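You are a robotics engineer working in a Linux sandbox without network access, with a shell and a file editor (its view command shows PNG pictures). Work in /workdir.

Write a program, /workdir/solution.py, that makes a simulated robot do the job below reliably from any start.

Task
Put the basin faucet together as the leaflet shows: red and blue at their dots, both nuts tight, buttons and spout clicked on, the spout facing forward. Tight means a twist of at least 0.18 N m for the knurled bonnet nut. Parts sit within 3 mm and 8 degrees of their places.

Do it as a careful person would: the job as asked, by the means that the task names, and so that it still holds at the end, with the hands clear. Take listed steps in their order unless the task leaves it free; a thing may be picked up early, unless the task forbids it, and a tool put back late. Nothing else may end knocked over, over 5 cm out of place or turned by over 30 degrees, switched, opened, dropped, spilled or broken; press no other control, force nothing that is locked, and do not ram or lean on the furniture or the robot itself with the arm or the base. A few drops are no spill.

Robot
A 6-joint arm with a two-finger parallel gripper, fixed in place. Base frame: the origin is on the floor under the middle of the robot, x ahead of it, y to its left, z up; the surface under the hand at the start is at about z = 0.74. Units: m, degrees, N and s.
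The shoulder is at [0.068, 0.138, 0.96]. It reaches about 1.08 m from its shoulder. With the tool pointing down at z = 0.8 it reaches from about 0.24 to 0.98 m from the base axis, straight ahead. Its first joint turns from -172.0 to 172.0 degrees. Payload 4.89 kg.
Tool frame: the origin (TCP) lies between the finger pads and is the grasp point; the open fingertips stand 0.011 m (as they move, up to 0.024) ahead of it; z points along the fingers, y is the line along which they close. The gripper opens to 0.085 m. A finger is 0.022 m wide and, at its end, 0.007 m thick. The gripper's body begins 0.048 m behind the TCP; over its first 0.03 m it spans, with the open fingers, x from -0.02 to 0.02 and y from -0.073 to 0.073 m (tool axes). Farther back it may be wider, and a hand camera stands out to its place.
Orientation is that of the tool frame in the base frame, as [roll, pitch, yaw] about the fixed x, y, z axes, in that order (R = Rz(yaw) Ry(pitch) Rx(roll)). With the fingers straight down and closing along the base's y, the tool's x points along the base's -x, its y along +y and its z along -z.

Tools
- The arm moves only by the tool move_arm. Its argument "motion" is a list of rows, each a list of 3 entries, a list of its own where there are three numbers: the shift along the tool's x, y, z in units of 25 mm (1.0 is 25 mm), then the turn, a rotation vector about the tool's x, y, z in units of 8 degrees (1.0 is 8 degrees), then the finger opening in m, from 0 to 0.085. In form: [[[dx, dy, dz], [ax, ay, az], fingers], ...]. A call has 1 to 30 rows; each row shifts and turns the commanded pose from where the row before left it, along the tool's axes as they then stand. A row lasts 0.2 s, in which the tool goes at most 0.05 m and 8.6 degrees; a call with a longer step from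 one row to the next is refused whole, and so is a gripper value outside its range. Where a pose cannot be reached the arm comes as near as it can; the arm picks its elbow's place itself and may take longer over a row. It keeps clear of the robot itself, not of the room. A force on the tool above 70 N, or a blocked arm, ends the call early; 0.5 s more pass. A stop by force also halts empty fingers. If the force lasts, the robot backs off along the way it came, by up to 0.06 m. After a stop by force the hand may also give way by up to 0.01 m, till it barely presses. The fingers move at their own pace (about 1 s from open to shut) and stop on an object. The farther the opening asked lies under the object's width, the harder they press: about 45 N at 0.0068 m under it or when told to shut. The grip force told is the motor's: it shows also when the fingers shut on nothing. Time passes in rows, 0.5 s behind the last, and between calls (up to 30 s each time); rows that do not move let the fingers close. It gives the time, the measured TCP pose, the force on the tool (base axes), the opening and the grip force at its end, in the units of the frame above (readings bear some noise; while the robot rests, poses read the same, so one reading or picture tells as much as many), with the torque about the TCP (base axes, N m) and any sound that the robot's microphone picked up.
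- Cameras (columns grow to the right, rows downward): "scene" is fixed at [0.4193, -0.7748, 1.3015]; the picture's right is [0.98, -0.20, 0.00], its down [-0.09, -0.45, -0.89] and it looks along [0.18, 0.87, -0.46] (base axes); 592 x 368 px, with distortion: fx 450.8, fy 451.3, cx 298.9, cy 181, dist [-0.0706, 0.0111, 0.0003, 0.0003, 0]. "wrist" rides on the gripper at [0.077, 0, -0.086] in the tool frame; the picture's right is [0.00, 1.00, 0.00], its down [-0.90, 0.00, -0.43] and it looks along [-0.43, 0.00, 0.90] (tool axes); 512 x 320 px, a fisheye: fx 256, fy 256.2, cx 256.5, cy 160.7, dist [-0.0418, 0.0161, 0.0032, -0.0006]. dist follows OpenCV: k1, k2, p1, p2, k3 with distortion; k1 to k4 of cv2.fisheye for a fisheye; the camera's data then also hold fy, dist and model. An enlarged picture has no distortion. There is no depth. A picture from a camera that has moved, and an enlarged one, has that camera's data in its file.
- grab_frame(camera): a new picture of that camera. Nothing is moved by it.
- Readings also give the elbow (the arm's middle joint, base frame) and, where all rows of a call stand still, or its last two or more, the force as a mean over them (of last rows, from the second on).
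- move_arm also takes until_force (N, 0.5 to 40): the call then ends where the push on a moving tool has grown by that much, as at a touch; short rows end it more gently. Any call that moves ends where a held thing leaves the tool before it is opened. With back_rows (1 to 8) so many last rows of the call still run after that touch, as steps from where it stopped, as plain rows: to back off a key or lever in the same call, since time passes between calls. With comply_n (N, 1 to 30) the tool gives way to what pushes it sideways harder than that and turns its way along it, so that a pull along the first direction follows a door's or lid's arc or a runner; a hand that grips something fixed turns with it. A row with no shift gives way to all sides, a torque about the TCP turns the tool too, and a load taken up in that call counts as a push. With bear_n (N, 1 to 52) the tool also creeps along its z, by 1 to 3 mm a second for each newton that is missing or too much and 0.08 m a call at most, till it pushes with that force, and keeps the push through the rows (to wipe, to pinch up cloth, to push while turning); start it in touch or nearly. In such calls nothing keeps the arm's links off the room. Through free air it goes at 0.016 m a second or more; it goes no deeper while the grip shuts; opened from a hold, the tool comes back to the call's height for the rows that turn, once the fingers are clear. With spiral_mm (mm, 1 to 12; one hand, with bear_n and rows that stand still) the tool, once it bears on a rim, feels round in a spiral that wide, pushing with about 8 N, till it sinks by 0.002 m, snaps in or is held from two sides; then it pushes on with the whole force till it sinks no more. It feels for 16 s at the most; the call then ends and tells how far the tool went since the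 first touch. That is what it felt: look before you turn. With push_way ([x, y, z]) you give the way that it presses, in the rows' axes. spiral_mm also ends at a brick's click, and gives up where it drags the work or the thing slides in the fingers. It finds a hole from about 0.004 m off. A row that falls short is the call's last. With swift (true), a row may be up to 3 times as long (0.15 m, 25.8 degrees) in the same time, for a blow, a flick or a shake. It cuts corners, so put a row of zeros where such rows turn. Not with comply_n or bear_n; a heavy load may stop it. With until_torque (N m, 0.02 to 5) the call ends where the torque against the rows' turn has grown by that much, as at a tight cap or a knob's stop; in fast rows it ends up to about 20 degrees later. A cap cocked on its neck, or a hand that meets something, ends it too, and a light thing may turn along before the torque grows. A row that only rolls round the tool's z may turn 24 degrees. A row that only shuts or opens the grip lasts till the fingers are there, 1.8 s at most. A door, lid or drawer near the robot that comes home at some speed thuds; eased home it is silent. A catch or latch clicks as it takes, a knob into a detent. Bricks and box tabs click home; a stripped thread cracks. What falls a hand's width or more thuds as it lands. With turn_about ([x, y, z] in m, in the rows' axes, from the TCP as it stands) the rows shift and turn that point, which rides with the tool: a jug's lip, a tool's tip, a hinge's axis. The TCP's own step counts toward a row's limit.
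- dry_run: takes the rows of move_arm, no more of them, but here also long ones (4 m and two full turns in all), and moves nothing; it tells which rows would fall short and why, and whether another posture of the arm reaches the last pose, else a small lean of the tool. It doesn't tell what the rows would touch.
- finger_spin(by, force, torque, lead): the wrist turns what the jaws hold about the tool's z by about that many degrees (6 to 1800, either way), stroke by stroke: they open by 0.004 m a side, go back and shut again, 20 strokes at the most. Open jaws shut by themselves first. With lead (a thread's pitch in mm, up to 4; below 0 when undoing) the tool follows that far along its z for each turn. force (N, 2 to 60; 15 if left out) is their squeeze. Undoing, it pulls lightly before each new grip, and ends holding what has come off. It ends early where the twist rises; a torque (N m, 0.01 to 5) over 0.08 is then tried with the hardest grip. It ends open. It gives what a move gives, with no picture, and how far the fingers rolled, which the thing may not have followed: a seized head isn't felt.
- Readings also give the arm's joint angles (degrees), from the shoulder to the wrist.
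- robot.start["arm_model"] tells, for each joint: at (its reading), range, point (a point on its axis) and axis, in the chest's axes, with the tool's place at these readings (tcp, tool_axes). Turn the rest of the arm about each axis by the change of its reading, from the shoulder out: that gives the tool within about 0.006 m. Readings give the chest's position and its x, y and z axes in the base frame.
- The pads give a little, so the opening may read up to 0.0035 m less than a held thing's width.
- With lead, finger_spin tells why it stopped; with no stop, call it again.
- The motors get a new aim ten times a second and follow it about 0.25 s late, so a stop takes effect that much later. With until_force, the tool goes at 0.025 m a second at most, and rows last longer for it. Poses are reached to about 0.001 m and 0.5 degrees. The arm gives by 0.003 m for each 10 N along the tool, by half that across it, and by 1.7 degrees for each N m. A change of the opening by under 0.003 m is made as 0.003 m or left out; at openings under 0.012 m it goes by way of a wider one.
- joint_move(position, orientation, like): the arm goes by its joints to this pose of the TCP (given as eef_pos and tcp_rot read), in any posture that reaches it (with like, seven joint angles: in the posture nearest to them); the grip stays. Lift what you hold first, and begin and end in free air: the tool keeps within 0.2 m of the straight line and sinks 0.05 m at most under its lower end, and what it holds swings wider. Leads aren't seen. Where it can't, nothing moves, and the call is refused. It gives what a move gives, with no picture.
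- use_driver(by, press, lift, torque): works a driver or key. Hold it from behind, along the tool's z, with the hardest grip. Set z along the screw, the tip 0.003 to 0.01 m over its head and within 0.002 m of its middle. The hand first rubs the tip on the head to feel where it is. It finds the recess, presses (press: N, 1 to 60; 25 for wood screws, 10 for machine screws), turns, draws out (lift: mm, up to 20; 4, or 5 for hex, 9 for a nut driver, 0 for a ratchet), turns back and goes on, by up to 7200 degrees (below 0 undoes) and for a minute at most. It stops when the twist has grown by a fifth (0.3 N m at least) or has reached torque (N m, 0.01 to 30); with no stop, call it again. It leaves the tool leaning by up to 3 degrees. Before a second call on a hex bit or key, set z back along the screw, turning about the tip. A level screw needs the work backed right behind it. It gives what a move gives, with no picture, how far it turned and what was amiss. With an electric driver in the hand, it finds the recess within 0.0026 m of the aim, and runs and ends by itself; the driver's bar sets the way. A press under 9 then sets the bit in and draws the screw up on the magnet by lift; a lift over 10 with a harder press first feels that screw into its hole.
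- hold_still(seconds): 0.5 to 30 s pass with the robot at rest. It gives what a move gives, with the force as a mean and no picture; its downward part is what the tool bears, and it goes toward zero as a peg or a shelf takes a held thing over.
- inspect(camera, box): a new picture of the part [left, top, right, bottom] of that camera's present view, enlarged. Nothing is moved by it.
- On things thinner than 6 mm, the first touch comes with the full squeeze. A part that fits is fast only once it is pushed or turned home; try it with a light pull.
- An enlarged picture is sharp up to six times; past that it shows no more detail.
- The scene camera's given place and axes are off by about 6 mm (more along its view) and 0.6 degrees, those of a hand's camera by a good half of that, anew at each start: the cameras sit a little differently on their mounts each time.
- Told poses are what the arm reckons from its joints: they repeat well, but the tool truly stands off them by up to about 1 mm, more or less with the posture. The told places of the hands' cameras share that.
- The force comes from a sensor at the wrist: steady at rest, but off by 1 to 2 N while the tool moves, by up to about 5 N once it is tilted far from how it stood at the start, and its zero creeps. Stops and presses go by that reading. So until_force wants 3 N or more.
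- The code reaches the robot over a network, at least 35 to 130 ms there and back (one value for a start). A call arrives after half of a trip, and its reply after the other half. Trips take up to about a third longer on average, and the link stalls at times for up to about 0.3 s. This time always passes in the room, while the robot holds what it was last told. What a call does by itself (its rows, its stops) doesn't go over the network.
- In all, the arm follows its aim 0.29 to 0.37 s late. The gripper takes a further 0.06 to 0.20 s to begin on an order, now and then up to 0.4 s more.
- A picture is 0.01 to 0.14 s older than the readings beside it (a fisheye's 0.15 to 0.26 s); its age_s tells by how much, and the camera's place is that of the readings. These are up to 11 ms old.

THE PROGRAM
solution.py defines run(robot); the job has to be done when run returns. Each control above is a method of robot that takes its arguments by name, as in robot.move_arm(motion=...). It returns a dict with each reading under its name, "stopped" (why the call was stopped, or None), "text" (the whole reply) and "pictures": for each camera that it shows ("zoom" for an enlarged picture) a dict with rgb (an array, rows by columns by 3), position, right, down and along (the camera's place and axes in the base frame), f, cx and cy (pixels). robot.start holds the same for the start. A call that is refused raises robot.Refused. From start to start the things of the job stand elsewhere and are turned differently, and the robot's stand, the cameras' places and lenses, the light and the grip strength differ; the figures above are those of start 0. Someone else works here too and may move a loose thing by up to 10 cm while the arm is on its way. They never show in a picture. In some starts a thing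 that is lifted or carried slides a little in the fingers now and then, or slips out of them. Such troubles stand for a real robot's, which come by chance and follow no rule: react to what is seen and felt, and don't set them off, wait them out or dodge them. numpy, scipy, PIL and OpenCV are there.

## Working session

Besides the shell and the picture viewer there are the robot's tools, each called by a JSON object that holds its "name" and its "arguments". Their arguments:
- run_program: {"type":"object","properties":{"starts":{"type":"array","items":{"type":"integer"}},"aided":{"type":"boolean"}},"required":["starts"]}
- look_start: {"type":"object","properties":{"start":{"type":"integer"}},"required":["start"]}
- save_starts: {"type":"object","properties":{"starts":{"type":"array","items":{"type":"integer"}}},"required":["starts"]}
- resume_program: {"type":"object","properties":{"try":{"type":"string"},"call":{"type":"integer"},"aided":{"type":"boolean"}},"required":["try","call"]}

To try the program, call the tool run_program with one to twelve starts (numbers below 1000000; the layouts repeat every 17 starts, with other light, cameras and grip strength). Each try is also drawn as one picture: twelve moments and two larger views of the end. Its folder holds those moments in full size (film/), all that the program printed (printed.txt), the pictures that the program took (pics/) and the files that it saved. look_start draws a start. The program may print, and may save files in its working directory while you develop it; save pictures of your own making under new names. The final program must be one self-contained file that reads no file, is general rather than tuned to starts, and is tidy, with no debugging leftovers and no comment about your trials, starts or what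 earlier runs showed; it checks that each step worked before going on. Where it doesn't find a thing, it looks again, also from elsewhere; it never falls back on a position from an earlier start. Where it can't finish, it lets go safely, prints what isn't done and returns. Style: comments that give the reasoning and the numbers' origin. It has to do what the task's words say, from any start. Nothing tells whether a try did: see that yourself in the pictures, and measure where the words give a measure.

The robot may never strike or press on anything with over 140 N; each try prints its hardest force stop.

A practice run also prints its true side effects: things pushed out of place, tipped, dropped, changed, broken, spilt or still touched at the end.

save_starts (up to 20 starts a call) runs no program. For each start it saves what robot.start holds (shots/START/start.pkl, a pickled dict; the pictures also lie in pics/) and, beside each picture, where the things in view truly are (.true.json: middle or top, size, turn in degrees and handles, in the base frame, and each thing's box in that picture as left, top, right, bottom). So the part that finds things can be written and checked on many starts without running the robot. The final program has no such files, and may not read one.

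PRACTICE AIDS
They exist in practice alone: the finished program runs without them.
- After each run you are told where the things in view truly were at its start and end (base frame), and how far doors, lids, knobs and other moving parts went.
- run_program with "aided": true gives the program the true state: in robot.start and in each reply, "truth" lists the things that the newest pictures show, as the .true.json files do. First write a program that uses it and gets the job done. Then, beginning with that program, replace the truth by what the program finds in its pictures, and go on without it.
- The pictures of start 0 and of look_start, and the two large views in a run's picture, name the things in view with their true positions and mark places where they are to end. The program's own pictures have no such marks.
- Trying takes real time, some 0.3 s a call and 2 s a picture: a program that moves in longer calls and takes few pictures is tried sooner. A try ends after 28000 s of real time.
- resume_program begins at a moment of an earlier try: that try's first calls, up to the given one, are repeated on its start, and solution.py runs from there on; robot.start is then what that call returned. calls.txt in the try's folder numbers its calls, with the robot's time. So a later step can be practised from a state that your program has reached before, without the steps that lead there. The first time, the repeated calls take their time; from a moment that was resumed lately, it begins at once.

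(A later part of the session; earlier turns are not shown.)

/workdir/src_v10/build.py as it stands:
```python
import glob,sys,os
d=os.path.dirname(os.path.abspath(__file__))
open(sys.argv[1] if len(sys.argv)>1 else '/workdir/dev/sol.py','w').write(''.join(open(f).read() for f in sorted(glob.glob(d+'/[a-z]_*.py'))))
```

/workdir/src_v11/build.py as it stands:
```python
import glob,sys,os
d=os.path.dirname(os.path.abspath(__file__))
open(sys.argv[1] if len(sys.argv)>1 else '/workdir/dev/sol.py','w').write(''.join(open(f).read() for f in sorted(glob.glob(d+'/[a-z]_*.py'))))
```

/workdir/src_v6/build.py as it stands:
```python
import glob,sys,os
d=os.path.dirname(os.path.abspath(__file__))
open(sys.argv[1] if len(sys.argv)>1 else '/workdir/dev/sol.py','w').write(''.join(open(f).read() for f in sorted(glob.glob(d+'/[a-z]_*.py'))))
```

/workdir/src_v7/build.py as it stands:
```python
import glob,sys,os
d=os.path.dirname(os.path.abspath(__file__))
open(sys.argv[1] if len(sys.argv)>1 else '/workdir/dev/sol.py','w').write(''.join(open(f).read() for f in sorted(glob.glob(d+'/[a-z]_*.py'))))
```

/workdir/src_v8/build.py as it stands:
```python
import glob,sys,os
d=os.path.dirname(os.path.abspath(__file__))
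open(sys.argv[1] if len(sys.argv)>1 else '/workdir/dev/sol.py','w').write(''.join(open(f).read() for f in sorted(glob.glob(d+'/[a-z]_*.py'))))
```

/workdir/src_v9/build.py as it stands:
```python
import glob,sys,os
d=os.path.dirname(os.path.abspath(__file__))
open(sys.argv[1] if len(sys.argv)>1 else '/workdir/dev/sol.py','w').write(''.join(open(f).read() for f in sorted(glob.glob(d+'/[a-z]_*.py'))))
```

```bash
cd /workdir; dev/tr 079_start361 "cold handle" | grep -v "fit \|plan:" | cut -c1-190 | head -60; dev/tr 079_start360 "hot cartridge" "cold cartridge" | grep -v "fit " | cut -c1-200 | head -40
```

```text
==== cold handle #753 cpu 511
1839.0 #759 p188 confirm:cold handle -> True <handle [941.32 414.65 7.7 ] up1.00 yaw13 err[ 0.3 0.6 -0.3]>
1847.9 #763 p189 feel:7 -> False tip 8.9 F[-0.2 1.6 0.8] w0.0753 g0.1 
1850.1 #764 p189 close_on:cold handle -> [ 7.55 0. 22.2 ] axis[-14.83 0. -55.35] <handle [941.36 414.73 7.69] up1.00 yaw13 err[ 0.4 0.7 -0.3]>
1853.7 #765 p189 feel:14 -> False held@[377.87 -65.99 50.09] F[ 0.2 1.3 -0.3] w0.0568 g44.8 
1858.4 #768 p190 check_held: -> [ 7.52 0.06 22.37] axis[-14.83 0.04 -55.35] <handle [732.08 307.56 32.84] up1.00 yaw0 err[ 0.1 0.6 -0.2]>
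1863.6 #770 p190 feel:4,0.002 -> True held@[ 201.3 -221.55 -0.06] F[0.5 1.3 0.7] w0.0568 g44.1 
1868.3 #772 p190 feel:12 -> False tip 56.1 F[-0.1 1. 0. ] w0.0748 g0.0 
1868.3 #772 p190 set_aside:cold handle -> True 
1877.1 #778 p192 confirm:cold handle -> True <handle [731.94 307.77 7.7 ] up1.00 yaw-0 err[-0.1 0.8 -0.3]>
1885.4 #782 p193 feel:7 -> False tip 7.1 F[0.3 0.5 0.7] w0.0748 g0.1 
1887.6 #783 p193 close_on:cold handle -> [-0.44 0. 22.1 ] axis[ 0. 0. -57.3] <handle [731.97 308.15 7.7 ] up1.00 yaw-0 err[-0. 1.1 -0.3]>
1891.0 #784 p193 feel:14 -> False held@[ 200.13 -221.12 48.7 ] F[ 0.1 1.2 -0.2] w0.0568 g44.5 
1896.3 #787 p194 check_held: -> [-0.57 0.06 22.1 ] axis[ 0. -0.1 -57.3] <handle [688.84 547.32 111. ] up1.00 yaw-14 err[-0.2 0.3 -0. ]>
1899.7 #789 p194 feel:4,0.002 -> False held@[99.88 0.44 99.7 ] F[-0.4 1. 0.1] w0.0568 g44.9 
INJECT drop cold handle 99.68313533447439 -32.641601119214855
1906.3 #793 p194 feel:12 -> False tip 157.3 F[0.3 1.2 0. ] w0.0748 g0.1 
1920.9 #802 p197 inspect:cold handle -> False None
1970.3 #817 p202 search:cold handle,0.6,0.2 -> 0.477 
1970.3 #817 p202 search:cold handle,0.31,0.2 -> 0.477 <handle [599.62 594.28 51.92] up0.00 yaw91 err[-38.4 -18.7 22.9]>
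2027.9 #835 p208 confirm:cold handle -> True <handle [597.85 593.31 52.28] up-0.05 yaw94 err[-40.1 -19.7 23.3]>
2027.9 #835 p208 set_aside:cold handle -> False 
2068.7 #838 p208 feel:5,0.002 -> False tip 76.4 F[-0.5 1.2 1.1] w0.0 g37.0 
The cold handle: the fingertips do not feel it.
2073.9 #841 p208 feel:12 -> False tip 126.1 F[-0.8 0.9 0. ] w0.0 g36.6 
2103.0 #859 p214 confirm:cold handle -> False <handle [597.85 593.31 52.28] up-0.05 yaw94 err[-40.1 -19.7 23.3]>
2135.8 #874 p219 search:cold handle,0.6,0.2 -> 0.491 
2135.8 #874 p219 search:cold handle,0.31,0.2 -> 0.491 <handle [635.92 614.6 21.92] up0.00 yaw169 err[-2.1 1.6 -7.1]>
2193.2 #892 p225 confirm:cold handle -> True <handle [639.17 611.72 21.92] up0.00 yaw-28 err[ 1.2 -1.3 -7.1]>
2193.2 #892 p225 set_aside:cold handle -> False 
2226.0 #895 p225 feel:5,0.002 -> True tip 42.9 F[-0.1 1.2 1.8] w0.0 g36.0 
2230.9 #896 p225 bear:5 -> tip 29.5 F[-0.3 1.2 0.8] w0.0 g34.7 
2234.3 #897 p225 feel:12 -> False tip 78.8 F[-0.4 1.3 0.4] w0.0 g34.1 
2265.1 #915 p231 confirm:cold handle -> False <handle [606.12 634.26 21.92] up0.00 yaw-28 err[-26.9 17.3 -5.1]>
2297.9 #930 p236 search:cold handle,0.6,0.2 -> 0.498 
2297.9 #930 p236 search:cold handle,0.31,0.2 -> 0.498 <handle [629.66 616.7 21.92] up0.00 yaw-14 err[-3.3 -0.3 -5.1]>
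2355.1 #948 p242 confirm:cold handle -> True <handle [630.46 615.38 21.92] up0.00 yaw-13 err[-2.5 -1.6 -5.1]>
2355.1 #948 p242 set_aside:cold handle -> False 
2387.4 #951 p242 feel:5,0.002 -> False tip 41.2 F[-0.6 0.8 3.5] w0.0 g36.8 
The cold handle: the fingertips do not feel it.
2392.7 #954 p242 feel:12 -> False tip 90.7 F[-0.2 1.4 0.4] w0.0 g37.0 
2421.8 #972 p248 confirm:cold handle -> True <handle [625.1 615.09 21.92] up0.00 yaw172 err[-7.9 -1.9 -5.1]>
2421.8 #972 p248 set_aside:cold handle -> False 
2454.5 #975 p248 feel:5,0.002 -> False tip 40.3 F[-0.5 1.3 0.9] w0.0 g32.6 
The cold handle: the fingertips do not feel it.
2459.8 #978 p248 feel:12 -> False tip 90.1 F[-0.7 1.4 0.1] w0.0 g33.1 
2489.4 #996 p254 confirm:cold handle -> True <handle [624.4 615.15 21.92] up0.00 yaw171 err[-8.6 -1.9 -5.1]>
2489.4 #996 p254 set_aside:cold handle -> False 
2520.7 #999 p254 feel:5,0.002 -> False tip 39.8 F[-0.8 0.7 3.1] w0.0 g37.3 
The cold handle: the fingertips do not feel it.
2525.9 #1002 p254 feel:12 -> False tip 89.3 F[ 0. 0.8 -0.1] w0.0 g36.8 
2555.5 #1020 p260 confirm:cold handle -> False <handle [624.4 615.15 21.92] up0.00 yaw171 err[-8.6 -1.9 -5.1]>
2588.6 #1035 p265 search:cold handle,0.6,0.2 -> 0.487 
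2588.6 #1035 p265 search:cold handle,0.31,0.2 -> 0.487 <handle [634.69 617.26 21.92] up0.00 yaw-10 err[ 1.7 0.3 -5.1]>
2645.8 #1053 p271 confirm:cold handle -> False <handle [634.69 617.26 21.92] up0.00 yaw-10 err[ 1.7 0.3 -5.1]>
2705.7 #1089 p283 search:cold handle,0.6,inf -> 0.558 
2705.7 #1089 p283 search:cold handle,0.31,inf -> 0.558 <handle [1182.75 70. 21.92] up0.00 yaw-13 err[ 241.8 -344. 13.9]>
2777.5 #1109 p289 confirm:cold handle -> False <handle [1182.75 70. 21.92] up0.00 yaw-13 err[ 241.8 -344. 13.9]>
2809.0 #1124 p294 search:cold handle,0.6,0.2 -> 0.49 
2809.0 #1124 p294 search:cold handle,0.31,0.2 -> 0.49 <handle [629.5 616.58 21.92] up0.00 yaw-9 err[-3.5 -0.4 -5.1]>
==== hot cartridge #75 cpu 147
 161.2 #81 p27 confirm:hot cartridge -> True <cartridge [746.19 753.15 30. ] up1.00 yaw103 err[ 1.2 -0.9 -0. ]>
 161.2 #81 p27 plan:hot cartridge -> 
 161.2 #81 p27 plan:hot cartridge -> Plan(1.20 w0.038 other [-1.56 5.82 28.93] z[ 0.13 -0.48 -0.87]) 
 172.1 #85 p28 feel:7 -> False tip 6.7 F[-0.7 0.9 0.6] w0.0381 g0.1 
 174.3 #86 p28 close_on:hot cartridge -> [ 9.6 0. 28.29] axis[-28.65 0. -49.62] <cartridge [746.16 753.21 30. ] up1.00 yaw103 err[ 1.2 -0.8 -0. ]>
 !! move_arm None stopped in row 8: the held thing left the tool
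The hot cartridge: it slipped out of the fingers.
 182.5 #90 p28 feel:12 -> False tip 77.3 F[-0.4 0.7 0.6] w0.0384 g0.1 
 206.8 #105 p33 search:hot cartridge,0.6,0.2 -> 0.579 
 206.8 #105 p33 search:hot cartridge,0.31,0.2 -> 0.579 <cartridge [748.28 754.1 30. ] up1.00 yaw40 err[ 0.3 0.1 -0. ]>
 248.9 #111 p35 confirm:hot cartridge -> True <cartridge [747.84 753.38 30. ] up1.00 yaw37 err[-0.2 -0.6 -0. ]>
 248.9 #111 p35 plan:hot cartridge -> 
 248.9 #111 p35 plan:hot cartridge -> Plan(1.18 w0.038 other [-5.22 -3.01 28.93] z[ 0.43 0.25 -0.87]) 
 259.7 #115 p36 feel:7 -> False tip 6.2 F[-0.2 0.9 0.5] w0.0381 g0.0 
 262.0 #116 p36 close_on:hot cartridge -> [ 9.18 -0. 27.84] axis[-28.65 0. -49.62] <cartridge [747.33 753.6 29.99] up1.00 yaw37 err[-0.7 -0.4 -0. ]>
 265.6 #117 p36 feel:14 -> False held@[291.92 104.71 49.89] F[-1.3 0.9 -1.4] w0.0195 g38.8 
 271.9 #120 p37 check_held: -> [ 8.68 -0.27 28.08] axis[-28.56 0.15 -49.67] <cartridge [480.6 496.31 54.75] up1.00 yaw30 err[ 0.6 0.3 -0.3]>
 277.0 #122 p37 feel:4,0.002 -> True held@[ 45.79 -172.74 0.35] F[-0.7 0.3 0.9] w0.0195 g38.8 
 281.7 #124 p37 feel:12 -> False tip 49.0 F[-1. 1. -0.7] w0.0378 g0.1 
 281.7 #124 p37 set_aside:hot cartridge -> True 
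 289.7 #130 p39 confirm:hot cartridge -> True <cartridge [479.76 495.52 30. ] up1.00 yaw34 err[-0.2 -0.5 -0. ]>
 289.7 #130 p39 plan:hot cartridge -> Plan(0.08 w0.027 work [ 0. 0. 63.25] z[ 0. 0. -1.]) 
 298.3 #134 p40 feel:7 -> False tip 40.3 F[ 0.9 0.6 -0.3] w0.0269 g0.1 
 299.8 #135 p40 close_on:hot cartridge -> [-0.15 0. 63.5 ] axis[ 0. 0. -57.3] <cartridge [479.71 495.5 30. ] up1.00 yaw33 err[-0.3 -0.5 -0. ]>
 303.2 #136 p40 feel:14 -> False held@[ 44.93 -173.65 49.7 ] F[ 0.5 -0.6 -1. ] w0.0093 g29.7 
 308.1 #139 p41 check_held: -> [-0.68 -0.39 63.14] axis[ -0. 0. -57.3] <cartridge [349.27 680.46 96.16] up1.00 yaw85 err[ 0.3 -0.5 0.2]>
 310.7 #141 p41 feel:4,0.002 -> False held@[-99.86 -0.12 65.46] F[ 0.8 0.3 -0.6] w0.0093 g29.9 
INJECT drop hot cartridge 65.35125990141424 15.486827990009129
 317.3 #145 p41 feel:12 -> False tip 154.1 F[ 0. -0.5 -0.5] w0.0272 g0.1 
 330.3 #154 p44 inspect:hot cartridge -> True [-0.95 0.43 18.44 4.47 14.19 25.29]
 330.3 #154 p44 plan:hot cartridge -> Plan(1.43 w0.027 other [ 0. 0. 61.45] z[ 0. 0. -1.]) 
 357.3 #158 p45 feel:7 -> False tip 89.8 F[ 0.3 0.4 -0.3] w0.0269 g0.0 
The hot cartridge: the fingers did not close on it.
 364.3 #162 p45 feel:12 -> False tip 137.8 F[-1.1 0.6 0.6] w0.0269 g0.1 
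 377.4 #171 p48 inspect:hot cartridge -> True [-1.32 1.24 12.67 3.09 13.76 18.05]
 377.4 #171 p48 plan:hot cartridge -> Plan(1.56 w0.027 other [ 0. 0. 61.45] z[ 0. 0. -1.]) 
 402.9 #175 p49 feel:7 -> False tip 83.6 F[-0.7 0.4 0.1] w0.0269 g0.2 
The hot cartridge: the fingers did not close on it.
 410.2 #179 p49 feel:12 -> False tip 132.6 F[-0.6 0.5 -0.6] w0.0272 g0.0 
```

View /workdir/runs/079_start361/film.png

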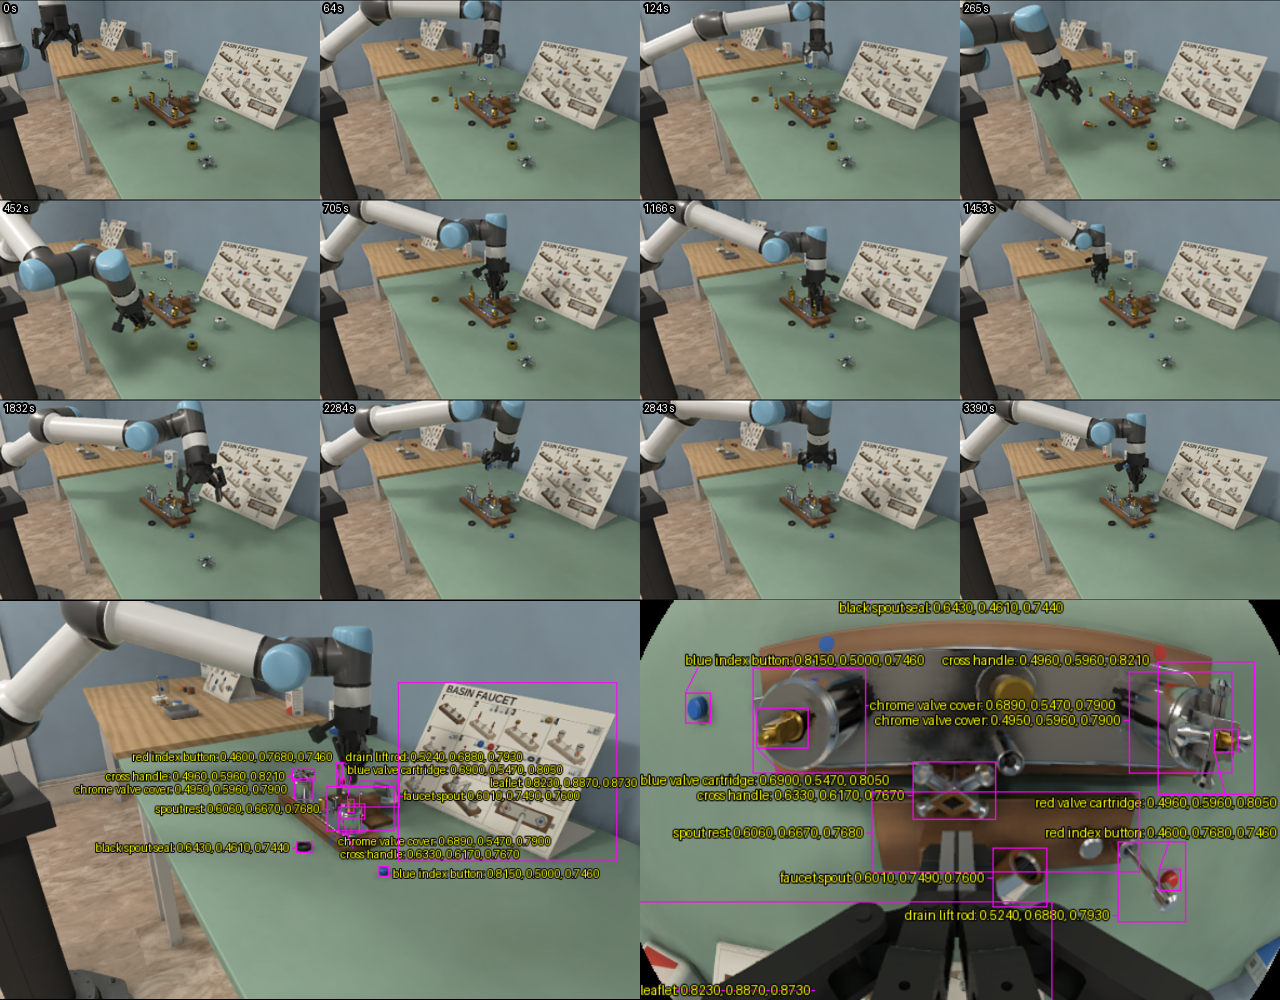

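```bash
cd /workdir && python3 src/build.py /workdir/solution.py && cp solution.py final_080.py && cp -r src src_v12 && wc -l solution.py && python3 -c "import ast;ast.parse(open('solution.py').read())" && diff final_076.py solution.py
```

```text
2173 solution.py
1902a1903,1908
>     def squared(self, step, place):
>         """A pose set upright over the seat, at the same height and at the nearest yaw at which the part may sit."""
>         seat = self.seat(step)
>         yaw = heading(place[:3, 0]) - skew_of(place, seat, KIT[step.name].period)
>         return shift([*seat[:2, 3], place[2, 3]]) @ turn(Z, yaw)
> 
1920,1923d1925
<     def plan_working_grip(self, step, goals):
<         part = KIT[step.name]
<         return self.hands.plan(step.name, working_grips(part), goals, self.seat(step) if part is SPOUT else None)
< 
1933c1935,1936
<             plan = upright(body) and self.plan_working_grip(step, self.seats(step))
---
>             plan = upright(body) and hands.plan(name, working_grips(part), self.seats(step),
>                                                 self.seat(step) if part is SPOUT else None)
1983c1986,1987
<         plan = self.plan_working_grip(step, [(self.world.things[step.name].pose, 0)])
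---
>         part, place = self.world.things[step.name]
>         plan = hands.plan(step.name, working_grips(part), [(place, 0)], self.squared(step, place))
1986a1991,1993
>         # What fell on its seat may lie askew. The spout is turned later, when the post guides it.
>         if part is not SPOUT:
>             self.square_up(step)
1988a1996,2001
>     def square_up(self, step):
>         arm, now = self.arm, self.hands.held_pose()
>         goal = self.squared(step, now)
>         arm.follow(paced(lambda share: blend(now, goal, share) @ inverse(now) @ arm.aim, 2 * MM),
>                    steer=False, until_force=25)
> 
2028a2042,2045
>         # Each stroke grips anew; where the nut has slid toward the fingertips, it would catch the cartridge instead.
>         if height_of(arm.fingertips()) > step.heights.entered + 4:
>             self.release(step)
>             self.hold(step)
2077d2093
<         arm, hands, seat = self.arm, self.hands, self.seat(step)
2079,2085c2095,2097
<         # It hangs a little askew on its post, too, which would jam it.
<         now = hands.held_pose()
<         goal = pose(seat[:3, :3], np.r_[seat[:2, 3], now[2, 3]])
<         arm.follow(paced(lambda share: blend(now, goal, share) @ inverse(now) @ arm.aim, 2 * MM),
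<                    steer=False, until_force=25)
<         self.press(lambda: arm.clicked)
<         hands.let_go(seat)
---
>         self.square_up(step)
>         self.press(lambda: self.arm.clicked)
>         self.hands.let_go(self.seat(step))
```

{"name": "run_program", "arguments": {"starts": [366,367,368,369,370,371,372,373,374,375,376,377], "aided": false}}

```text
start 366: the program ran to its end; ended at 1748 s after 710 calls; force stops 0; side effects: none; picture: runs/080_start366/film.png
truly, at the start (base frame, m): red valve cartridge middle [0.284, 0.563, 0.77], turned -164.0 degrees; chrome valve cover middle [-0.06, 0.652, 0.76], turned -138.0 degrees; cross handle middle [-0.037, 0.897, 0.748], turned 157.0 degrees; blue valve cartridge middle [0.08, 0.625, 0.77], turned 141.0 degrees; chrome valve cover middle [0.638, 0.775, 0.76], turned 37.0 degrees; cross handle middle [0.528, 0.574, 0.748], turned 142.0 degrees; black spout seal middle [0.059, 0.735, 0.744], turned -149.0 degrees; drain lift rod middle [0.05, 0.803, 0.793], turned 7.0 degrees; knurled bonnet nut middle [-0.045, 0.543, 0.748], turned 24.0 degrees; red index button middle [0.119, 0.723, 0.746], turned 32.0 degrees; knurled bonnet nut middle [0.594, 0.672, 0.748], turned -96.0 degrees; blue index button middle [0.536, 0.794, 0.746], turned 100.0 degrees; faucet spout middle [0.232, 0.804, 0.759], turned -20.0 degrees
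truly, at the end (base frame, m): chrome valve cover middle [0.167, 0.666, 0.79], turned -160.0 degrees; cross handle middle [0.167, 0.666, 0.821], turned 97.0 degrees; chrome valve cover middle [0.365, 0.69, 0.79], turned 43.0 degrees; cross handle middle [0.365, 0.69, 0.821], turned -173.0 degrees; black spout seal middle [0.267, 0.672, 0.779], turned -168.0 degrees; drain lift rod middle [0.264, 0.706, 0.813], turned 6.0 degrees; red index button middle [0.167, 0.666, 0.835], turned 39.0 degrees; blue index button middle [0.365, 0.69, 0.835], turned 106.0 degrees; faucet spout middle [0.274, 0.624, 0.835], turned 8.0 degrees; spout rest middle [0.134, 0.813, 0.768], turned 7.0 degrees
The hot cartridge is on.
The cold cartridge is on.
The hot nut is on.
The cold nut is on.
The hot cover is on.
The cold cover is on.
The hot handle is on.
The cold handle is on.
The hot button is on.
The cold button is on.
The seal is on.
The spout: it slipped out of the fingers.
The spout is on.
The lift rod is on.

start 367: the program ran to its end; ended at 2099 s after 848 calls; force stops 0; side effects: none; picture: runs/080_start367/film.png
truly, at the start (base frame, m): red valve cartridge middle [0.272, 0.477, 0.77], turned 15.0 degrees; chrome valve cover middle [-0.236, 0.678, 0.76], turned -47.0 degrees; cross handle middle [0.022, 0.417, 0.748], turned 27.0 degrees; blue valve cartridge middle [0.311, 0.58, 0.77], turned 58.0 degrees; chrome valve cover middle [0.613, 0.834, 0.76], turned 9.0 degrees; cross handle middle [0.312, 0.725, 0.748], turned -83.0 degrees; black spout seal middle [0.406, 0.494, 0.744], turned -82.0 degrees; drain lift rod middle [0.007, 0.773, 0.793], turned 15.0 degrees; knurled bonnet nut middle [-0.141, 0.582, 0.748], turned -18.0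 degrees; red index button middle [0.014, 0.589, 0.746], turned -3.0 degrees; knurled bonnet nut middle [0.598, 0.6, 0.748], turned 82.0 degrees; blue index button middle [0.45, 0.552, 0.746], turned -12.0 degrees; faucet spout middle [0.099, 0.717, 0.753], turned 98.0 degrees; spout rest middle [0.088, 0.794, 0.768], turned 15.0 degrees
truly, at the end (base frame, m): chrome valve cover middle [0.127, 0.603, 0.79], turned 6.0 degrees; cross handle middle [0.127, 0.603, 0.821], turned 13.0 degrees; chrome valve cover middle [0.324, 0.642, 0.79], turned -10.0 degrees; cross handle middle [0.323, 0.642, 0.821], turned -79.0 degrees; black spout seal middle [0.227, 0.617, 0.779], turned -38.0 degrees; drain lift rod middle [0.218, 0.65, 0.813], turned -19.0 degrees; red index button middle [0.127, 0.603, 0.835], turned -21.0 degrees; blue index button middle [0.323, 0.642, 0.835], turned 0.0 degrees; faucet spout middle [0.236, 0.569, 0.835], turned 12.0 degrees; spout rest middle [0.088, 0.795, 0.768], turned 14.0 degrees; leaflet middle [0.256, 0.995, 0.873], turned 13.0 degrees
The hot cartridge: it slipped out of the fingers.
The hot cartridge is on.
The cold cartridge is on.
The hot nut is on.
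The cold nut is on.
The hot cover: it slipped out of the fingers.
The hot cover: the fingers did not close on it.
The hot cover: it could not be brought into a good grip.
The hot cover is on.
The cold cover is on.
The hot handle is on.
The cold handle is on.
The hot button is on.
The cold button is on.
The seal is on.
The spout is on.
The lift rod is on.

start 368: the program ran to its end; ended at 1549 s after 625 calls; force stops 0; side effects: none; picture: runs/080_start368/film.png
truly, at the start (base frame, m): red valve cartridge middle [0.609, 0.511, 0.77], turned 6.0 degrees; chrome valve cover middle [-0.078, 0.658, 0.76], turned 100.0 degrees; cross handle middle [-0.147, 0.559, 0.748], turned 92.0 degrees; blue valve cartridge middle [0.04, 0.677, 0.77], turned 106.0 degrees; chrome valve cover middle [0.756, 0.693, 0.76], turned 6.0 degrees; cross handle middle [0.607, 0.712, 0.748], turned 70.0 degrees; black spout seal middle [0.459, 0.855, 0.744], turned 80.0 degrees; drain lift rod middle [0.084, 0.846, 0.793], turned -3.0 degrees; knurled bonnet nut middle [0.121, 0.611, 0.748], turned 59.0 degrees; red index button middle [0.088, 0.767, 0.746], turned 1.0 degrees; knurled bonnet nut middle [0.546, 0.578, 0.748], turned 132.0 degrees; blue index button middle [0.491, 0.772, 0.746], turned -138.0 degrees; faucet spout middle [0.062, 0.936, 0.753], turned -109.0 degrees
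truly, at the end (base frame, m): chrome valve cover middle [0.241, 0.685, 0.79], turned 72.0 degrees; cross handle middle [0.241, 0.686, 0.821], turned 93.0 degrees; chrome valve cover middle [0.441, 0.694, 0.79], turned 39.0 degrees; cross handle middle [0.441, 0.694, 0.821], turned 92.0 degrees; black spout seal middle [0.342, 0.684, 0.779], turned 78.0 degrees; drain lift rod middle [0.34, 0.716, 0.813], turned -57.0 degrees; red index button middle [0.241, 0.686, 0.835], turned -26.0 degrees; blue index button middle [0.441, 0.694, 0.835], turned -136.0 degrees; faucet spout middle [0.343, 0.635, 0.835], turned 2.0 degrees; spout rest middle [0.169, 0.842, 0.768], turned -2.0 degrees
The hot cartridge is on.
The cold cartridge is on.
The hot nut is on.
The cold nut is on.
The hot cover is on.
The cold cover is on.
The hot handle is on.
The cold handle is on.
The hot button is on.
The cold button is on.
The seal is on.
The spout is on.
The lift rod is on.

start 369: the program ran to its end; ended at 1652 s after 644 calls; force stops 0; side effects: none; picture: runs/080_start369/film.png
truly, at the start (base frame, m): red valve cartridge middle [0.531, 0.654, 0.77], turned -174.0 degrees; chrome valve cover middle [0.048, 0.485, 0.76], turned -62.0 degrees; cross handle middle [0.073, 0.617, 0.748], turned 165.0 degrees; blue valve cartridge middle [0.194, 0.549, 0.77], turned -105.0 degrees; chrome valve cover middle [0.63, 0.69, 0.76], turned -134.0 degrees; cross handle middle [0.723, 0.678, 0.748], turned -143.0 degrees; black spout seal middle [0.645, 0.388, 0.744], turned -7.0 degrees; drain lift rod middle [0.216, 0.714, 0.793], turned 7.0 degrees; knurled bonnet nut middle [0.188, 0.435, 0.748], turned -150.0 degrees; red index button middle [0.198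, 0.491, 0.746], turned 149.0 degrees; knurled bonnet nut middle [0.808, 0.546, 0.748], turned 164.0 degrees; blue index button middle [0.643, 0.535, 0.746], turned -4.0 degrees; faucet spout middle [0.262, 0.666, 0.796], turned 30.0 degrees
truly, at the end (base frame, m): chrome valve cover middle [0.33, 0.545, 0.79], turned -100.0 degrees; cross handle middle [0.33, 0.545, 0.821], turned 172.0 degrees; chrome valve cover middle [0.528, 0.519, 0.79], turned -143.0 degrees; cross handle middle [0.528, 0.518, 0.821], turned -96.0 degrees; black spout seal middle [0.429, 0.526, 0.779], turned 15.0 degrees; drain lift rod middle [0.433, 0.559, 0.813], turned -38.0 degrees; red index button middle [0.33, 0.546, 0.835], turned 141.0 degrees; blue index button middle [0.528, 0.519, 0.835], turned -12.0 degrees; faucet spout middle [0.422, 0.478, 0.835], turned -8.0 degrees; spout rest middle [0.301, 0.723, 0.768], turned 6.0 degrees; leaflet middle [0.545, 0.898, 0.873], turned -7.0 degrees
The hot cartridge is on.
The cold cartridge is on.
The hot nut is on.
The cold nut is on.
The hot cover is on.
The cold cover is on.
The hot handle is on.
The cold handle is on.
The hot button is on.
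The cold button is on.
The seal is on.
The spout is on.
The lift rod is on.

start 370: the program ran to its end; ended at 1646 s after 659 calls; force stops 0; side effects: none; picture: runs/080_start370/film.png
truly, at the start (base frame, m): red valve cartridge middle [0.557, 0.372, 0.77], turned 71.0 degrees; chrome valve cover middle [-0.058, 0.61, 0.76], turned 91.0 degrees; cross handle middle [0.064, 0.765, 0.748], turned -97.0 degrees; blue valve cartridge middle [0.358, 0.405, 0.77], turned 134.0 degrees; chrome valve cover middle [0.835, 0.58, 0.76], turned 167.0 degrees; cross handle middle [0.702, 0.246, 0.748], turned 64.0 degrees; black spout seal middle [0.789, 0.475, 0.744], turned -74.0 degrees; drain lift rod middle [0.243, 0.66, 0.793], turned -4.0 degrees; knurled bonnet nut middle [0.224, 0.361, 0.748], turned -160.0 degrees; red index button middle [0.274, 0.75, 0.746], turned 11.0 degrees; knurled bonnet nut middle [0.72, 0.384, 0.748], turned 125.0 degrees; blue index button middle [0.587, 0.643, 0.746], turned 132.0 degrees; faucet spout middle [0.341, 0.678, 0.776], turned 158.0 degrees; spout rest middle [0.327, 0.654, 0.768], turned -4.0 degrees; leaflet middle [0.682, 0.775, 0.873], turned -13.0 degrees
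truly, at the end (base frame, m): chrome valve cover middle [0.306, 0.524, 0.79], turned 49.0 degrees; cross handle middle [0.306, 0.524, 0.821], turned -101.0 degrees; chrome valve cover middle [0.502, 0.485, 0.79], turned -174.0 degrees; cross handle middle [0.502, 0.485, 0.821], turned 79.0 degrees; black spout seal middle [0.403, 0.498, 0.779], turned -87.0 degrees; drain lift rod middle [0.409, 0.531, 0.813], turned -42.0 degrees; red index button middle [0.305, 0.523, 0.835], turned 0.0 degrees; blue index button middle [0.502, 0.485, 0.835], turned 120.0 degrees; faucet spout middle [0.393, 0.451, 0.835], turned -11.0 degrees; spout rest middle [0.327, 0.654, 0.768], turned -4.0 degrees
The hot cartridge is on.
The cold cartridge is on.
The hot nut is on.
The cold nut is on.
The hot cover is on.
The cold cover: it is no longer where it was seen.
The cold cover is on.
The hot handle is on.
The cold handle is on.
The hot button is on.
The cold button is on.
The seal is on.
The spout is on.
The lift rod is on.

start 371: the program ran to its end; ended at 995 s after 452 calls; force stops 0; side effects: none; picture: runs/080_start371/film.png
truly, at the start (base frame, m): red valve cartridge middle [0.603, 0.422, 0.77], turned -66.0 degrees; chrome valve cover middle [0.566, 0.187, 0.76], turned 59.0 degrees; cross handle middle [0.59, 0.589, 0.748], turned -37.0 degrees; blue valve cartridge middle [0.58, 0.672, 0.77], turned 154.0 degrees; chrome valve cover middle [0.863, -0.025, 0.76], turned 166.0 degrees; cross handle middle [1.054, 0.109, 0.748], turned 79.0 degrees; black spout seal middle [0.823, 0.054, 0.744], turned -26.0 degrees; drain lift rod middle [0.612, 0.514, 0.793], turned -43.0 degrees; knurled bonnet nut middle [0.429, 0.396, 0.748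], turned 77.0 degrees; red index button middle [0.393, 0.527, 0.746], turned -29.0 degrees; knurled bonnet nut middle [0.857, 0.286, 0.748], turned -154.0 degrees; blue index button middle [0.817, 0.205, 0.746], turned 114.0 degrees; faucet spout middle [0.72, 0.4, 0.757], turned -96.0 degrees
truly, at the end (base frame, m): red valve cartridge middle [0.562, 0.38, 0.806], turned -30.0 degrees; chrome valve cover middle [0.566, 0.187, 0.76], turned 59.0 degrees; cross handle middle [0.59, 0.589, 0.748], turned -37.0 degrees; blue valve cartridge middle [0.723, 0.262, 0.806], turned 143.0 degrees; chrome valve cover middle [0.863, -0.025, 0.76], turned 166.0 degrees; cross handle middle [1.054, 0.109, 0.748], turned 79.0 degrees; black spout seal middle [0.823, 0.054, 0.744], turned -26.0 degrees; drain lift rod middle [0.612, 0.514, 0.793], turned -43.0 degrees; knurled bonnet nut middle [0.487, 0.458, 0.748], turned -104.0 degrees; red index button middle [0.393, 0.527, 0.746], turned -29.0 degrees; knurled bonnet nut middle [0.857, 0.286, 0.748], turned -154.0 degrees; blue index button middle [0.817, 0.205, 0.746], turned 114.0 degrees; faucet spout middle [0.72, 0.4, 0.757], turned -96.0 degrees; spout rest middle [0.673, 0.456, 0.768], turned -43.0 degrees
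The hot cartridge is on.
The cold cartridge is on.
The hot nut: it slipped out of the fingers.
The hot nut: it slipped out of the fingers.
The hot nut: it does not go on.
The hot nut: it does not go on.
The hot nut: it does not go on.
The hot nut: it does not go on.
The hot nut: it does not go on.
The hot nut: it slipped out of the fingers.
Stopped: the hot nut could not be put on. Not done: spout, lift rod, hot cover, cold cover, hot nut, cold nut, hot button, cold button, seal, hot handle, cold handle

start 372: the program ran to its end; ended at 1689 s after 663 calls; force stops 0; side effects: none; picture: runs/080_start372/film.png
truly, at the start (base frame, m): red valve cartridge middle [0.938, 0.239, 0.77], turned -41.0 degrees; chrome valve cover middle [0.397, 0.398, 0.76], turned 50.0 degrees; cross handle middle [0.408, 0.585, 0.748], turned 15.0 degrees; blue valve cartridge middle [0.307, 0.604, 0.77], turned 16.0 degrees; chrome valve cover middle [0.883, 0.316, 0.76], turned 110.0 degrees; cross handle middle [0.692, 0.089, 0.748], turned -167.0 degrees; black spout seal middle [0.5, 0.563, 0.744], turned -119.0 degrees; drain lift rod middle [0.603, 0.511, 0.793], turned -36.0 degrees; knurled bonnet nut middle [0.378, 0.276, 0.748], turned -81.0 degrees; red index button middle [0.488, 0.435, 0.746], turned -101.0 degrees; knurled bonnet nut middle [0.872, 0.075, 0.748], turned 150.0 degrees; blue index button middle [0.87, 0.252, 0.746], turned 47.0 degrees; faucet spout middle [0.696, 0.569, 0.758], turned 16.0 degrees
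truly, at the end (base frame, m): chrome valve cover middle [0.585, 0.329, 0.79], turned 41.0 degrees; cross handle middle [0.586, 0.329, 0.821], turned -37.0 degrees; chrome valve cover middle [0.741, 0.204, 0.79], turned 100.0 degrees; cross handle middle [0.741, 0.203, 0.821], turned -128.0 degrees; black spout seal middle [0.66, 0.262, 0.779], turned -127.0 degrees; drain lift rod middle [0.68, 0.289, 0.813], turned -68.0 degrees; red index button middle [0.586, 0.329, 0.835], turned -109.0 degrees; blue index button middle [0.742, 0.203, 0.835], turned 38.0 degrees; faucet spout middle [0.629, 0.224, 0.835], turned -39.0 degrees; spout rest middle [0.671, 0.461, 0.768], turned -36.0 degrees
The hot cartridge is on.
The cold cartridge is on.
The hot nut is on.
The cold nut: the fingers did not close on it.
The cold nut is on.
The hot cover is on.
The cold cover is on.
The hot handle is on.
The cold handle is on.
The hot button is on.
The cold button is on.
The seal is on.
The spout is on.
The lift rod is on.

start 373: the program ran to its end; ended at 1657 s after 663 calls; force stops 0; side effects: none; picture: runs/080_start373/film.png
truly, at the start (base frame, m): red valve cartridge middle [0.858, 0.47, 0.77], turned 137.0 degrees; chrome valve cover middle [0.343, 0.4, 0.76], turned -154.0 degrees; cross handle middle [0.186, 0.595, 0.748], turned 6.0 degrees; blue valve cartridge middle [0.559, 0.681, 0.77], turned -113.0 degrees; chrome valve cover middle [0.861, 0.185, 0.76], turned 57.0 degrees; cross handle middle [0.836, 0.405, 0.748], turned -131.0 degrees; black spout seal middle [0.74, 0.487, 0.744], turned 60.0 degrees; drain lift rod middle [0.507, 0.613, 0.793], turned -34.0 degrees; knurled bonnet nut middle [0.303, 0.561, 0.748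], turned 10.0 degrees; red index button middle [0.511, 0.528, 0.746], turned -137.0 degrees; knurled bonnet nut middle [0.809, 0.26, 0.748], turned 172.0 degrees; blue index button middle [0.915, 0.406, 0.746], turned -170.0 degrees; faucet spout middle [0.61, 0.515, 0.768], turned -117.0 degrees
truly, at the end (base frame, m): chrome valve cover middle [0.506, 0.433, 0.79], turned -157.0 degrees; cross handle middle [0.507, 0.433, 0.821], turned -34.0 degrees; chrome valve cover middle [0.674, 0.323, 0.79], turned 55.0 degrees; cross handle middle [0.673, 0.322, 0.821], turned -123.0 degrees; black spout seal middle [0.587, 0.373, 0.779], turned 62.0 degrees; drain lift rod middle [0.605, 0.4, 0.813], turned -156.0 degrees; red index button middle [0.507, 0.433, 0.835], turned -141.0 degrees; blue index button middle [0.674, 0.323, 0.835], turned -144.0 degrees; faucet spout middle [0.56, 0.332, 0.835], turned -33.0 degrees; spout rest middle [0.577, 0.566, 0.768], turned -33.0 degrees
The hot cartridge is on.
The cold cartridge is on.
The hot nut is on.
The cold nut is on.
The hot cover is on.
The cold cover is on.
The hot handle is on.
The cold handle is on.
The hot button is on.
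The cold button is on.
The seal is on.
The spout is on.
The lift rod is on.

start 374: the program ran to its end; ended at 1682 s after 699 calls; force stops 0; side effects: none; picture: runs/080_start374/film.png
truly, at the start (base frame, m): red valve cartridge middle [0.763, 0.181, 0.77], turned -2.0 degrees; chrome valve cover middle [0.661, 0.695, 0.76], turned 68.0 degrees; cross handle middle [0.702, 0.522, 0.748], turned -14.0 degrees; blue valve cartridge middle [0.432, 0.444, 0.77], turned 22.0 degrees; chrome valve cover middle [0.837, -0.281, 0.76], turned 115.0 degrees; cross handle middle [0.774, -0.134, 0.748], turned 95.0 degrees; black spout seal middle [0.854, -0.131, 0.744], turned -157.0 degrees; drain lift rod middle [0.76, 0.459, 0.793], turned -65.0 degrees; knurled bonnet nut middle [0.49, 0.527, 0.748], turned 145.0 degrees; red index button middle [0.563, 0.43, 0.746], turned -32.0 degrees; knurled bonnet nut middle [0.724, -0.003, 0.748], turned 49.0 degrees; blue index button middle [0.812, 0.126, 0.746], turned 78.0 degrees; faucet spout middle [0.833, 0.315, 0.799], turned -169.0 degrees
truly, at the end (base frame, m): chrome valve cover middle [0.634, 0.308, 0.79], turned 49.0 degrees; cross handle middle [0.635, 0.308, 0.821], turned 12.0 degrees; chrome valve cover middle [0.675, 0.112, 0.79], turned 127.0 degrees; cross handle middle [0.674, 0.112, 0.821], turned 102.0 degrees; black spout seal middle [0.649, 0.209, 0.779], turned 130.0 degrees; drain lift rod middle [0.682, 0.216, 0.813], turned 11.0 degrees; red index button middle [0.635, 0.308, 0.835], turned -51.0 degrees; blue index button middle [0.675, 0.112, 0.835], turned 90.0 degrees; faucet spout middle [0.601, 0.199, 0.835], turned -79.0 degrees; spout rest middle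 [0.795, 0.383, 0.768], turned -65.0 degrees
The hot cartridge is on.
The cold cartridge is on.
The hot nut is on.
The cold nut is on.
The hot cover is on.
The cold cover is on.
The hot handle is on.
The cold handle is on.
The hot button: it is no longer where it was seen.
The hot button is on.
The cold button is on.
The seal: it did not stay on its seat.
The seal is on.
The spout is on.
The lift rod is on.

start 375: the program ran to its end; ended at 1572 s after 644 calls; force stops 0; side effects: none; picture: runs/080_start375/film.png
truly, at the start (base frame, m): red valve cartridge middle [0.465, 0.527, 0.77], turned 21.0 degrees; chrome valve cover middle [0.314, 0.857, 0.76], turned 149.0 degrees; cross handle middle [0.371, 0.429, 0.748], turned -3.0 degrees; blue valve cartridge middle [0.241, 0.566, 0.77], turned -153.0 degrees; chrome valve cover middle [0.745, 0.634, 0.76], turned 161.0 degrees; cross handle middle [0.813, 0.458, 0.748], turned 50.0 degrees; black spout seal middle [0.667, 0.484, 0.744], turned -124.0 degrees; drain lift rod middle [0.404, 0.798, 0.793], turned -5.0 degrees; knurled bonnet nut middle [0.187, 0.701, 0.748], turned 145.0 degrees; red index button middle [0.403, 0.55, 0.746], turned 152.0 degrees; knurled bonnet nut middle [0.922, 0.597, 0.748], turned -37.0 degrees; blue index button middle [0.798, 0.551, 0.746], turned 16.0 degrees; faucet spout middle [0.443, 0.863, 0.758], turned 70.0 degrees
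truly, at the end (base frame, m): chrome valve cover middle [0.458, 0.621, 0.79], turned 137.0 degrees; cross handle middle [0.459, 0.622, 0.821], turned -13.0 degrees; chrome valve cover middle [0.655, 0.58, 0.79], turned 150.0 degrees; cross handle middle [0.655, 0.58, 0.821], turned 79.0 degrees; black spout seal middle [0.556, 0.595, 0.779], turned -109.0 degrees; drain lift rod middle [0.563, 0.628, 0.813], turned -71.0 degrees; red index button middle [0.458, 0.622, 0.835], turned 140.0 degrees; blue index button middle [0.654, 0.58, 0.835], turned 34.0 degrees; faucet spout middle [0.545, 0.547, 0.835], turned -12.0 degrees; spout rest middle [0.488, 0.79, 0.768], turned -5.0 degrees
The hot cartridge is on.
The cold cartridge is on.
The hot nut is on.
The cold nut is on.
The hot cover is on.
The cold cover is on.
The hot handle is on.
The cold handle is on.
The hot button is on.
The cold button is on.
The seal is on.
The spout is on.
The lift rod is on.

start 376: the program ran to its end; ended at 1560 s after 610 calls; force stops 0; side effects: none; picture: runs/080_start376/film.png
truly, at the start (base frame, m): red valve cartridge middle [0.746, 0.441, 0.77], turned 50.0 degrees; chrome valve cover middle [0.095, 0.629, 0.76], turned -65.0 degrees; cross handle middle [0.193, 0.44, 0.748], turned -142.0 degrees; blue valve cartridge middle [0.347, 0.767, 0.77], turned 100.0 degrees; chrome valve cover middle [0.604, 0.535, 0.76], turned -89.0 degrees; cross handle middle [0.705, 0.237, 0.748], turned -93.0 degrees; black spout seal middle [0.609, 0.274, 0.744], turned 139.0 degrees; drain lift rod middle [0.262, 0.671, 0.793], turned -25.0 degrees; knurled bonnet nut middle [0.071, 0.443, 0.748], turned 78.0 degrees; red index button middle [0.248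, 0.546, 0.746], turned 127.0 degrees; knurled bonnet nut middle [0.678, 0.489, 0.748], turned -30.0 degrees; blue index button middle [0.534, 0.526, 0.746], turned -132.0 degrees; faucet spout middle [0.366, 0.614, 0.76], turned -26.0 degrees; spout rest middle [0.338, 0.635, 0.768], turned -25.0 degrees
truly, at the end (base frame, m): chrome valve cover middle [0.352, 0.478, 0.79], turned -79.0 degrees; cross handle middle [0.353, 0.478, 0.821], turned -103.0 degrees; chrome valve cover middle [0.547, 0.431, 0.79], turned -103.0 degrees; cross handle middle [0.547, 0.431, 0.821], turned -103.0 degrees; black spout seal middle [0.449, 0.449, 0.779], turned 153.0 degrees; drain lift rod middle [0.454, 0.481, 0.813], turned -104.0 degrees; red index button middle [0.352, 0.478, 0.835], turned 113.0 degrees; blue index button middle [0.547, 0.431, 0.835], turned -146.0 degrees; faucet spout middle [0.437, 0.401, 0.835], turned -13.0 degrees; spout rest middle [0.338, 0.635, 0.768], turned -26.0 degrees
The hot cartridge is on.
The cold cartridge is on.
The hot nut is on.
The cold nut is on.
The hot cover is on.
The cold cover is on.
The hot handle is on.
The cold handle is on.
The hot button is on.
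The cold button is on.
The seal is on.
The spout is on.
The lift rod is on.

start 377: the program ran to its end; ended at 1688 s after 695 calls; force stops 0; side effects: none; picture: runs/080_start377/film.png
truly, at the start (base frame, m): red valve cartridge middle [0.745, 0.754, 0.77], turned -76.0 degrees; chrome valve cover middle [0.156, 0.887, 0.76], turned -6.0 degrees; cross handle middle [-0.045, 0.652, 0.748], turned 48.0 degrees; blue valve cartridge middle [0.075, 0.678, 0.77], turned -164.0 degrees; chrome valve cover middle [0.77, 0.561, 0.76], turned 124.0 degrees; cross handle middle [0.613, 0.856, 0.748], turned -131.0 degrees; black spout seal middle [0.301, 0.546, 0.744], turned 60.0 degrees; drain lift rod middle [0.343, 0.863, 0.793], turned -20.0 degrees; knurled bonnet nut middle [0.154, 0.496, 0.748], turned 156.0 degrees; red index button middle [0.183, 0.668, 0.746], turned 133.0 degrees; knurled bonnet nut middle [0.625, 0.493, 0.748], turned 72.0 degrees; blue index button middle [0.678, 0.657, 0.746], turned -66.0 degrees; faucet spout middle [0.465, 0.803, 0.779], turned -98.0 degrees
truly, at the end (base frame, m): chrome valve cover middle [0.348, 0.681, 0.79], turned -11.0 degrees; cross handle middle [0.348, 0.682, 0.821], turned -6.0 degrees; chrome valve cover middle [0.548, 0.665, 0.79], turned 149.0 degrees; cross handle middle [0.548, 0.664, 0.821], turned -94.0 degrees; black spout seal middle [0.448, 0.668, 0.779], turned 55.0 degrees; drain lift rod middle [0.451, 0.7, 0.813], turned -35.0 degrees; red index button middle [0.348, 0.682, 0.835], turned 99.0 degrees; blue index button middle [0.548, 0.665, 0.835], turned -44.0 degrees; faucet spout middle [0.444, 0.619, 0.835], turned -5.0 degrees; spout rest middle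 [0.422, 0.834, 0.768], turned -19.0 degrees
The hot cartridge is on.
The cold cartridge is on.
The hot nut is on.
The cold nut is on.
The hot cover is on.
The cold cover is on.
The hot handle is on.
The cold handle: it slipped out of the fingers.
The cold handle is on.
The hot button is on.
The cold button: the fingers did not close on it.
The cold button is on.
The seal is on.
The spout is on.
The lift rod is on.
```

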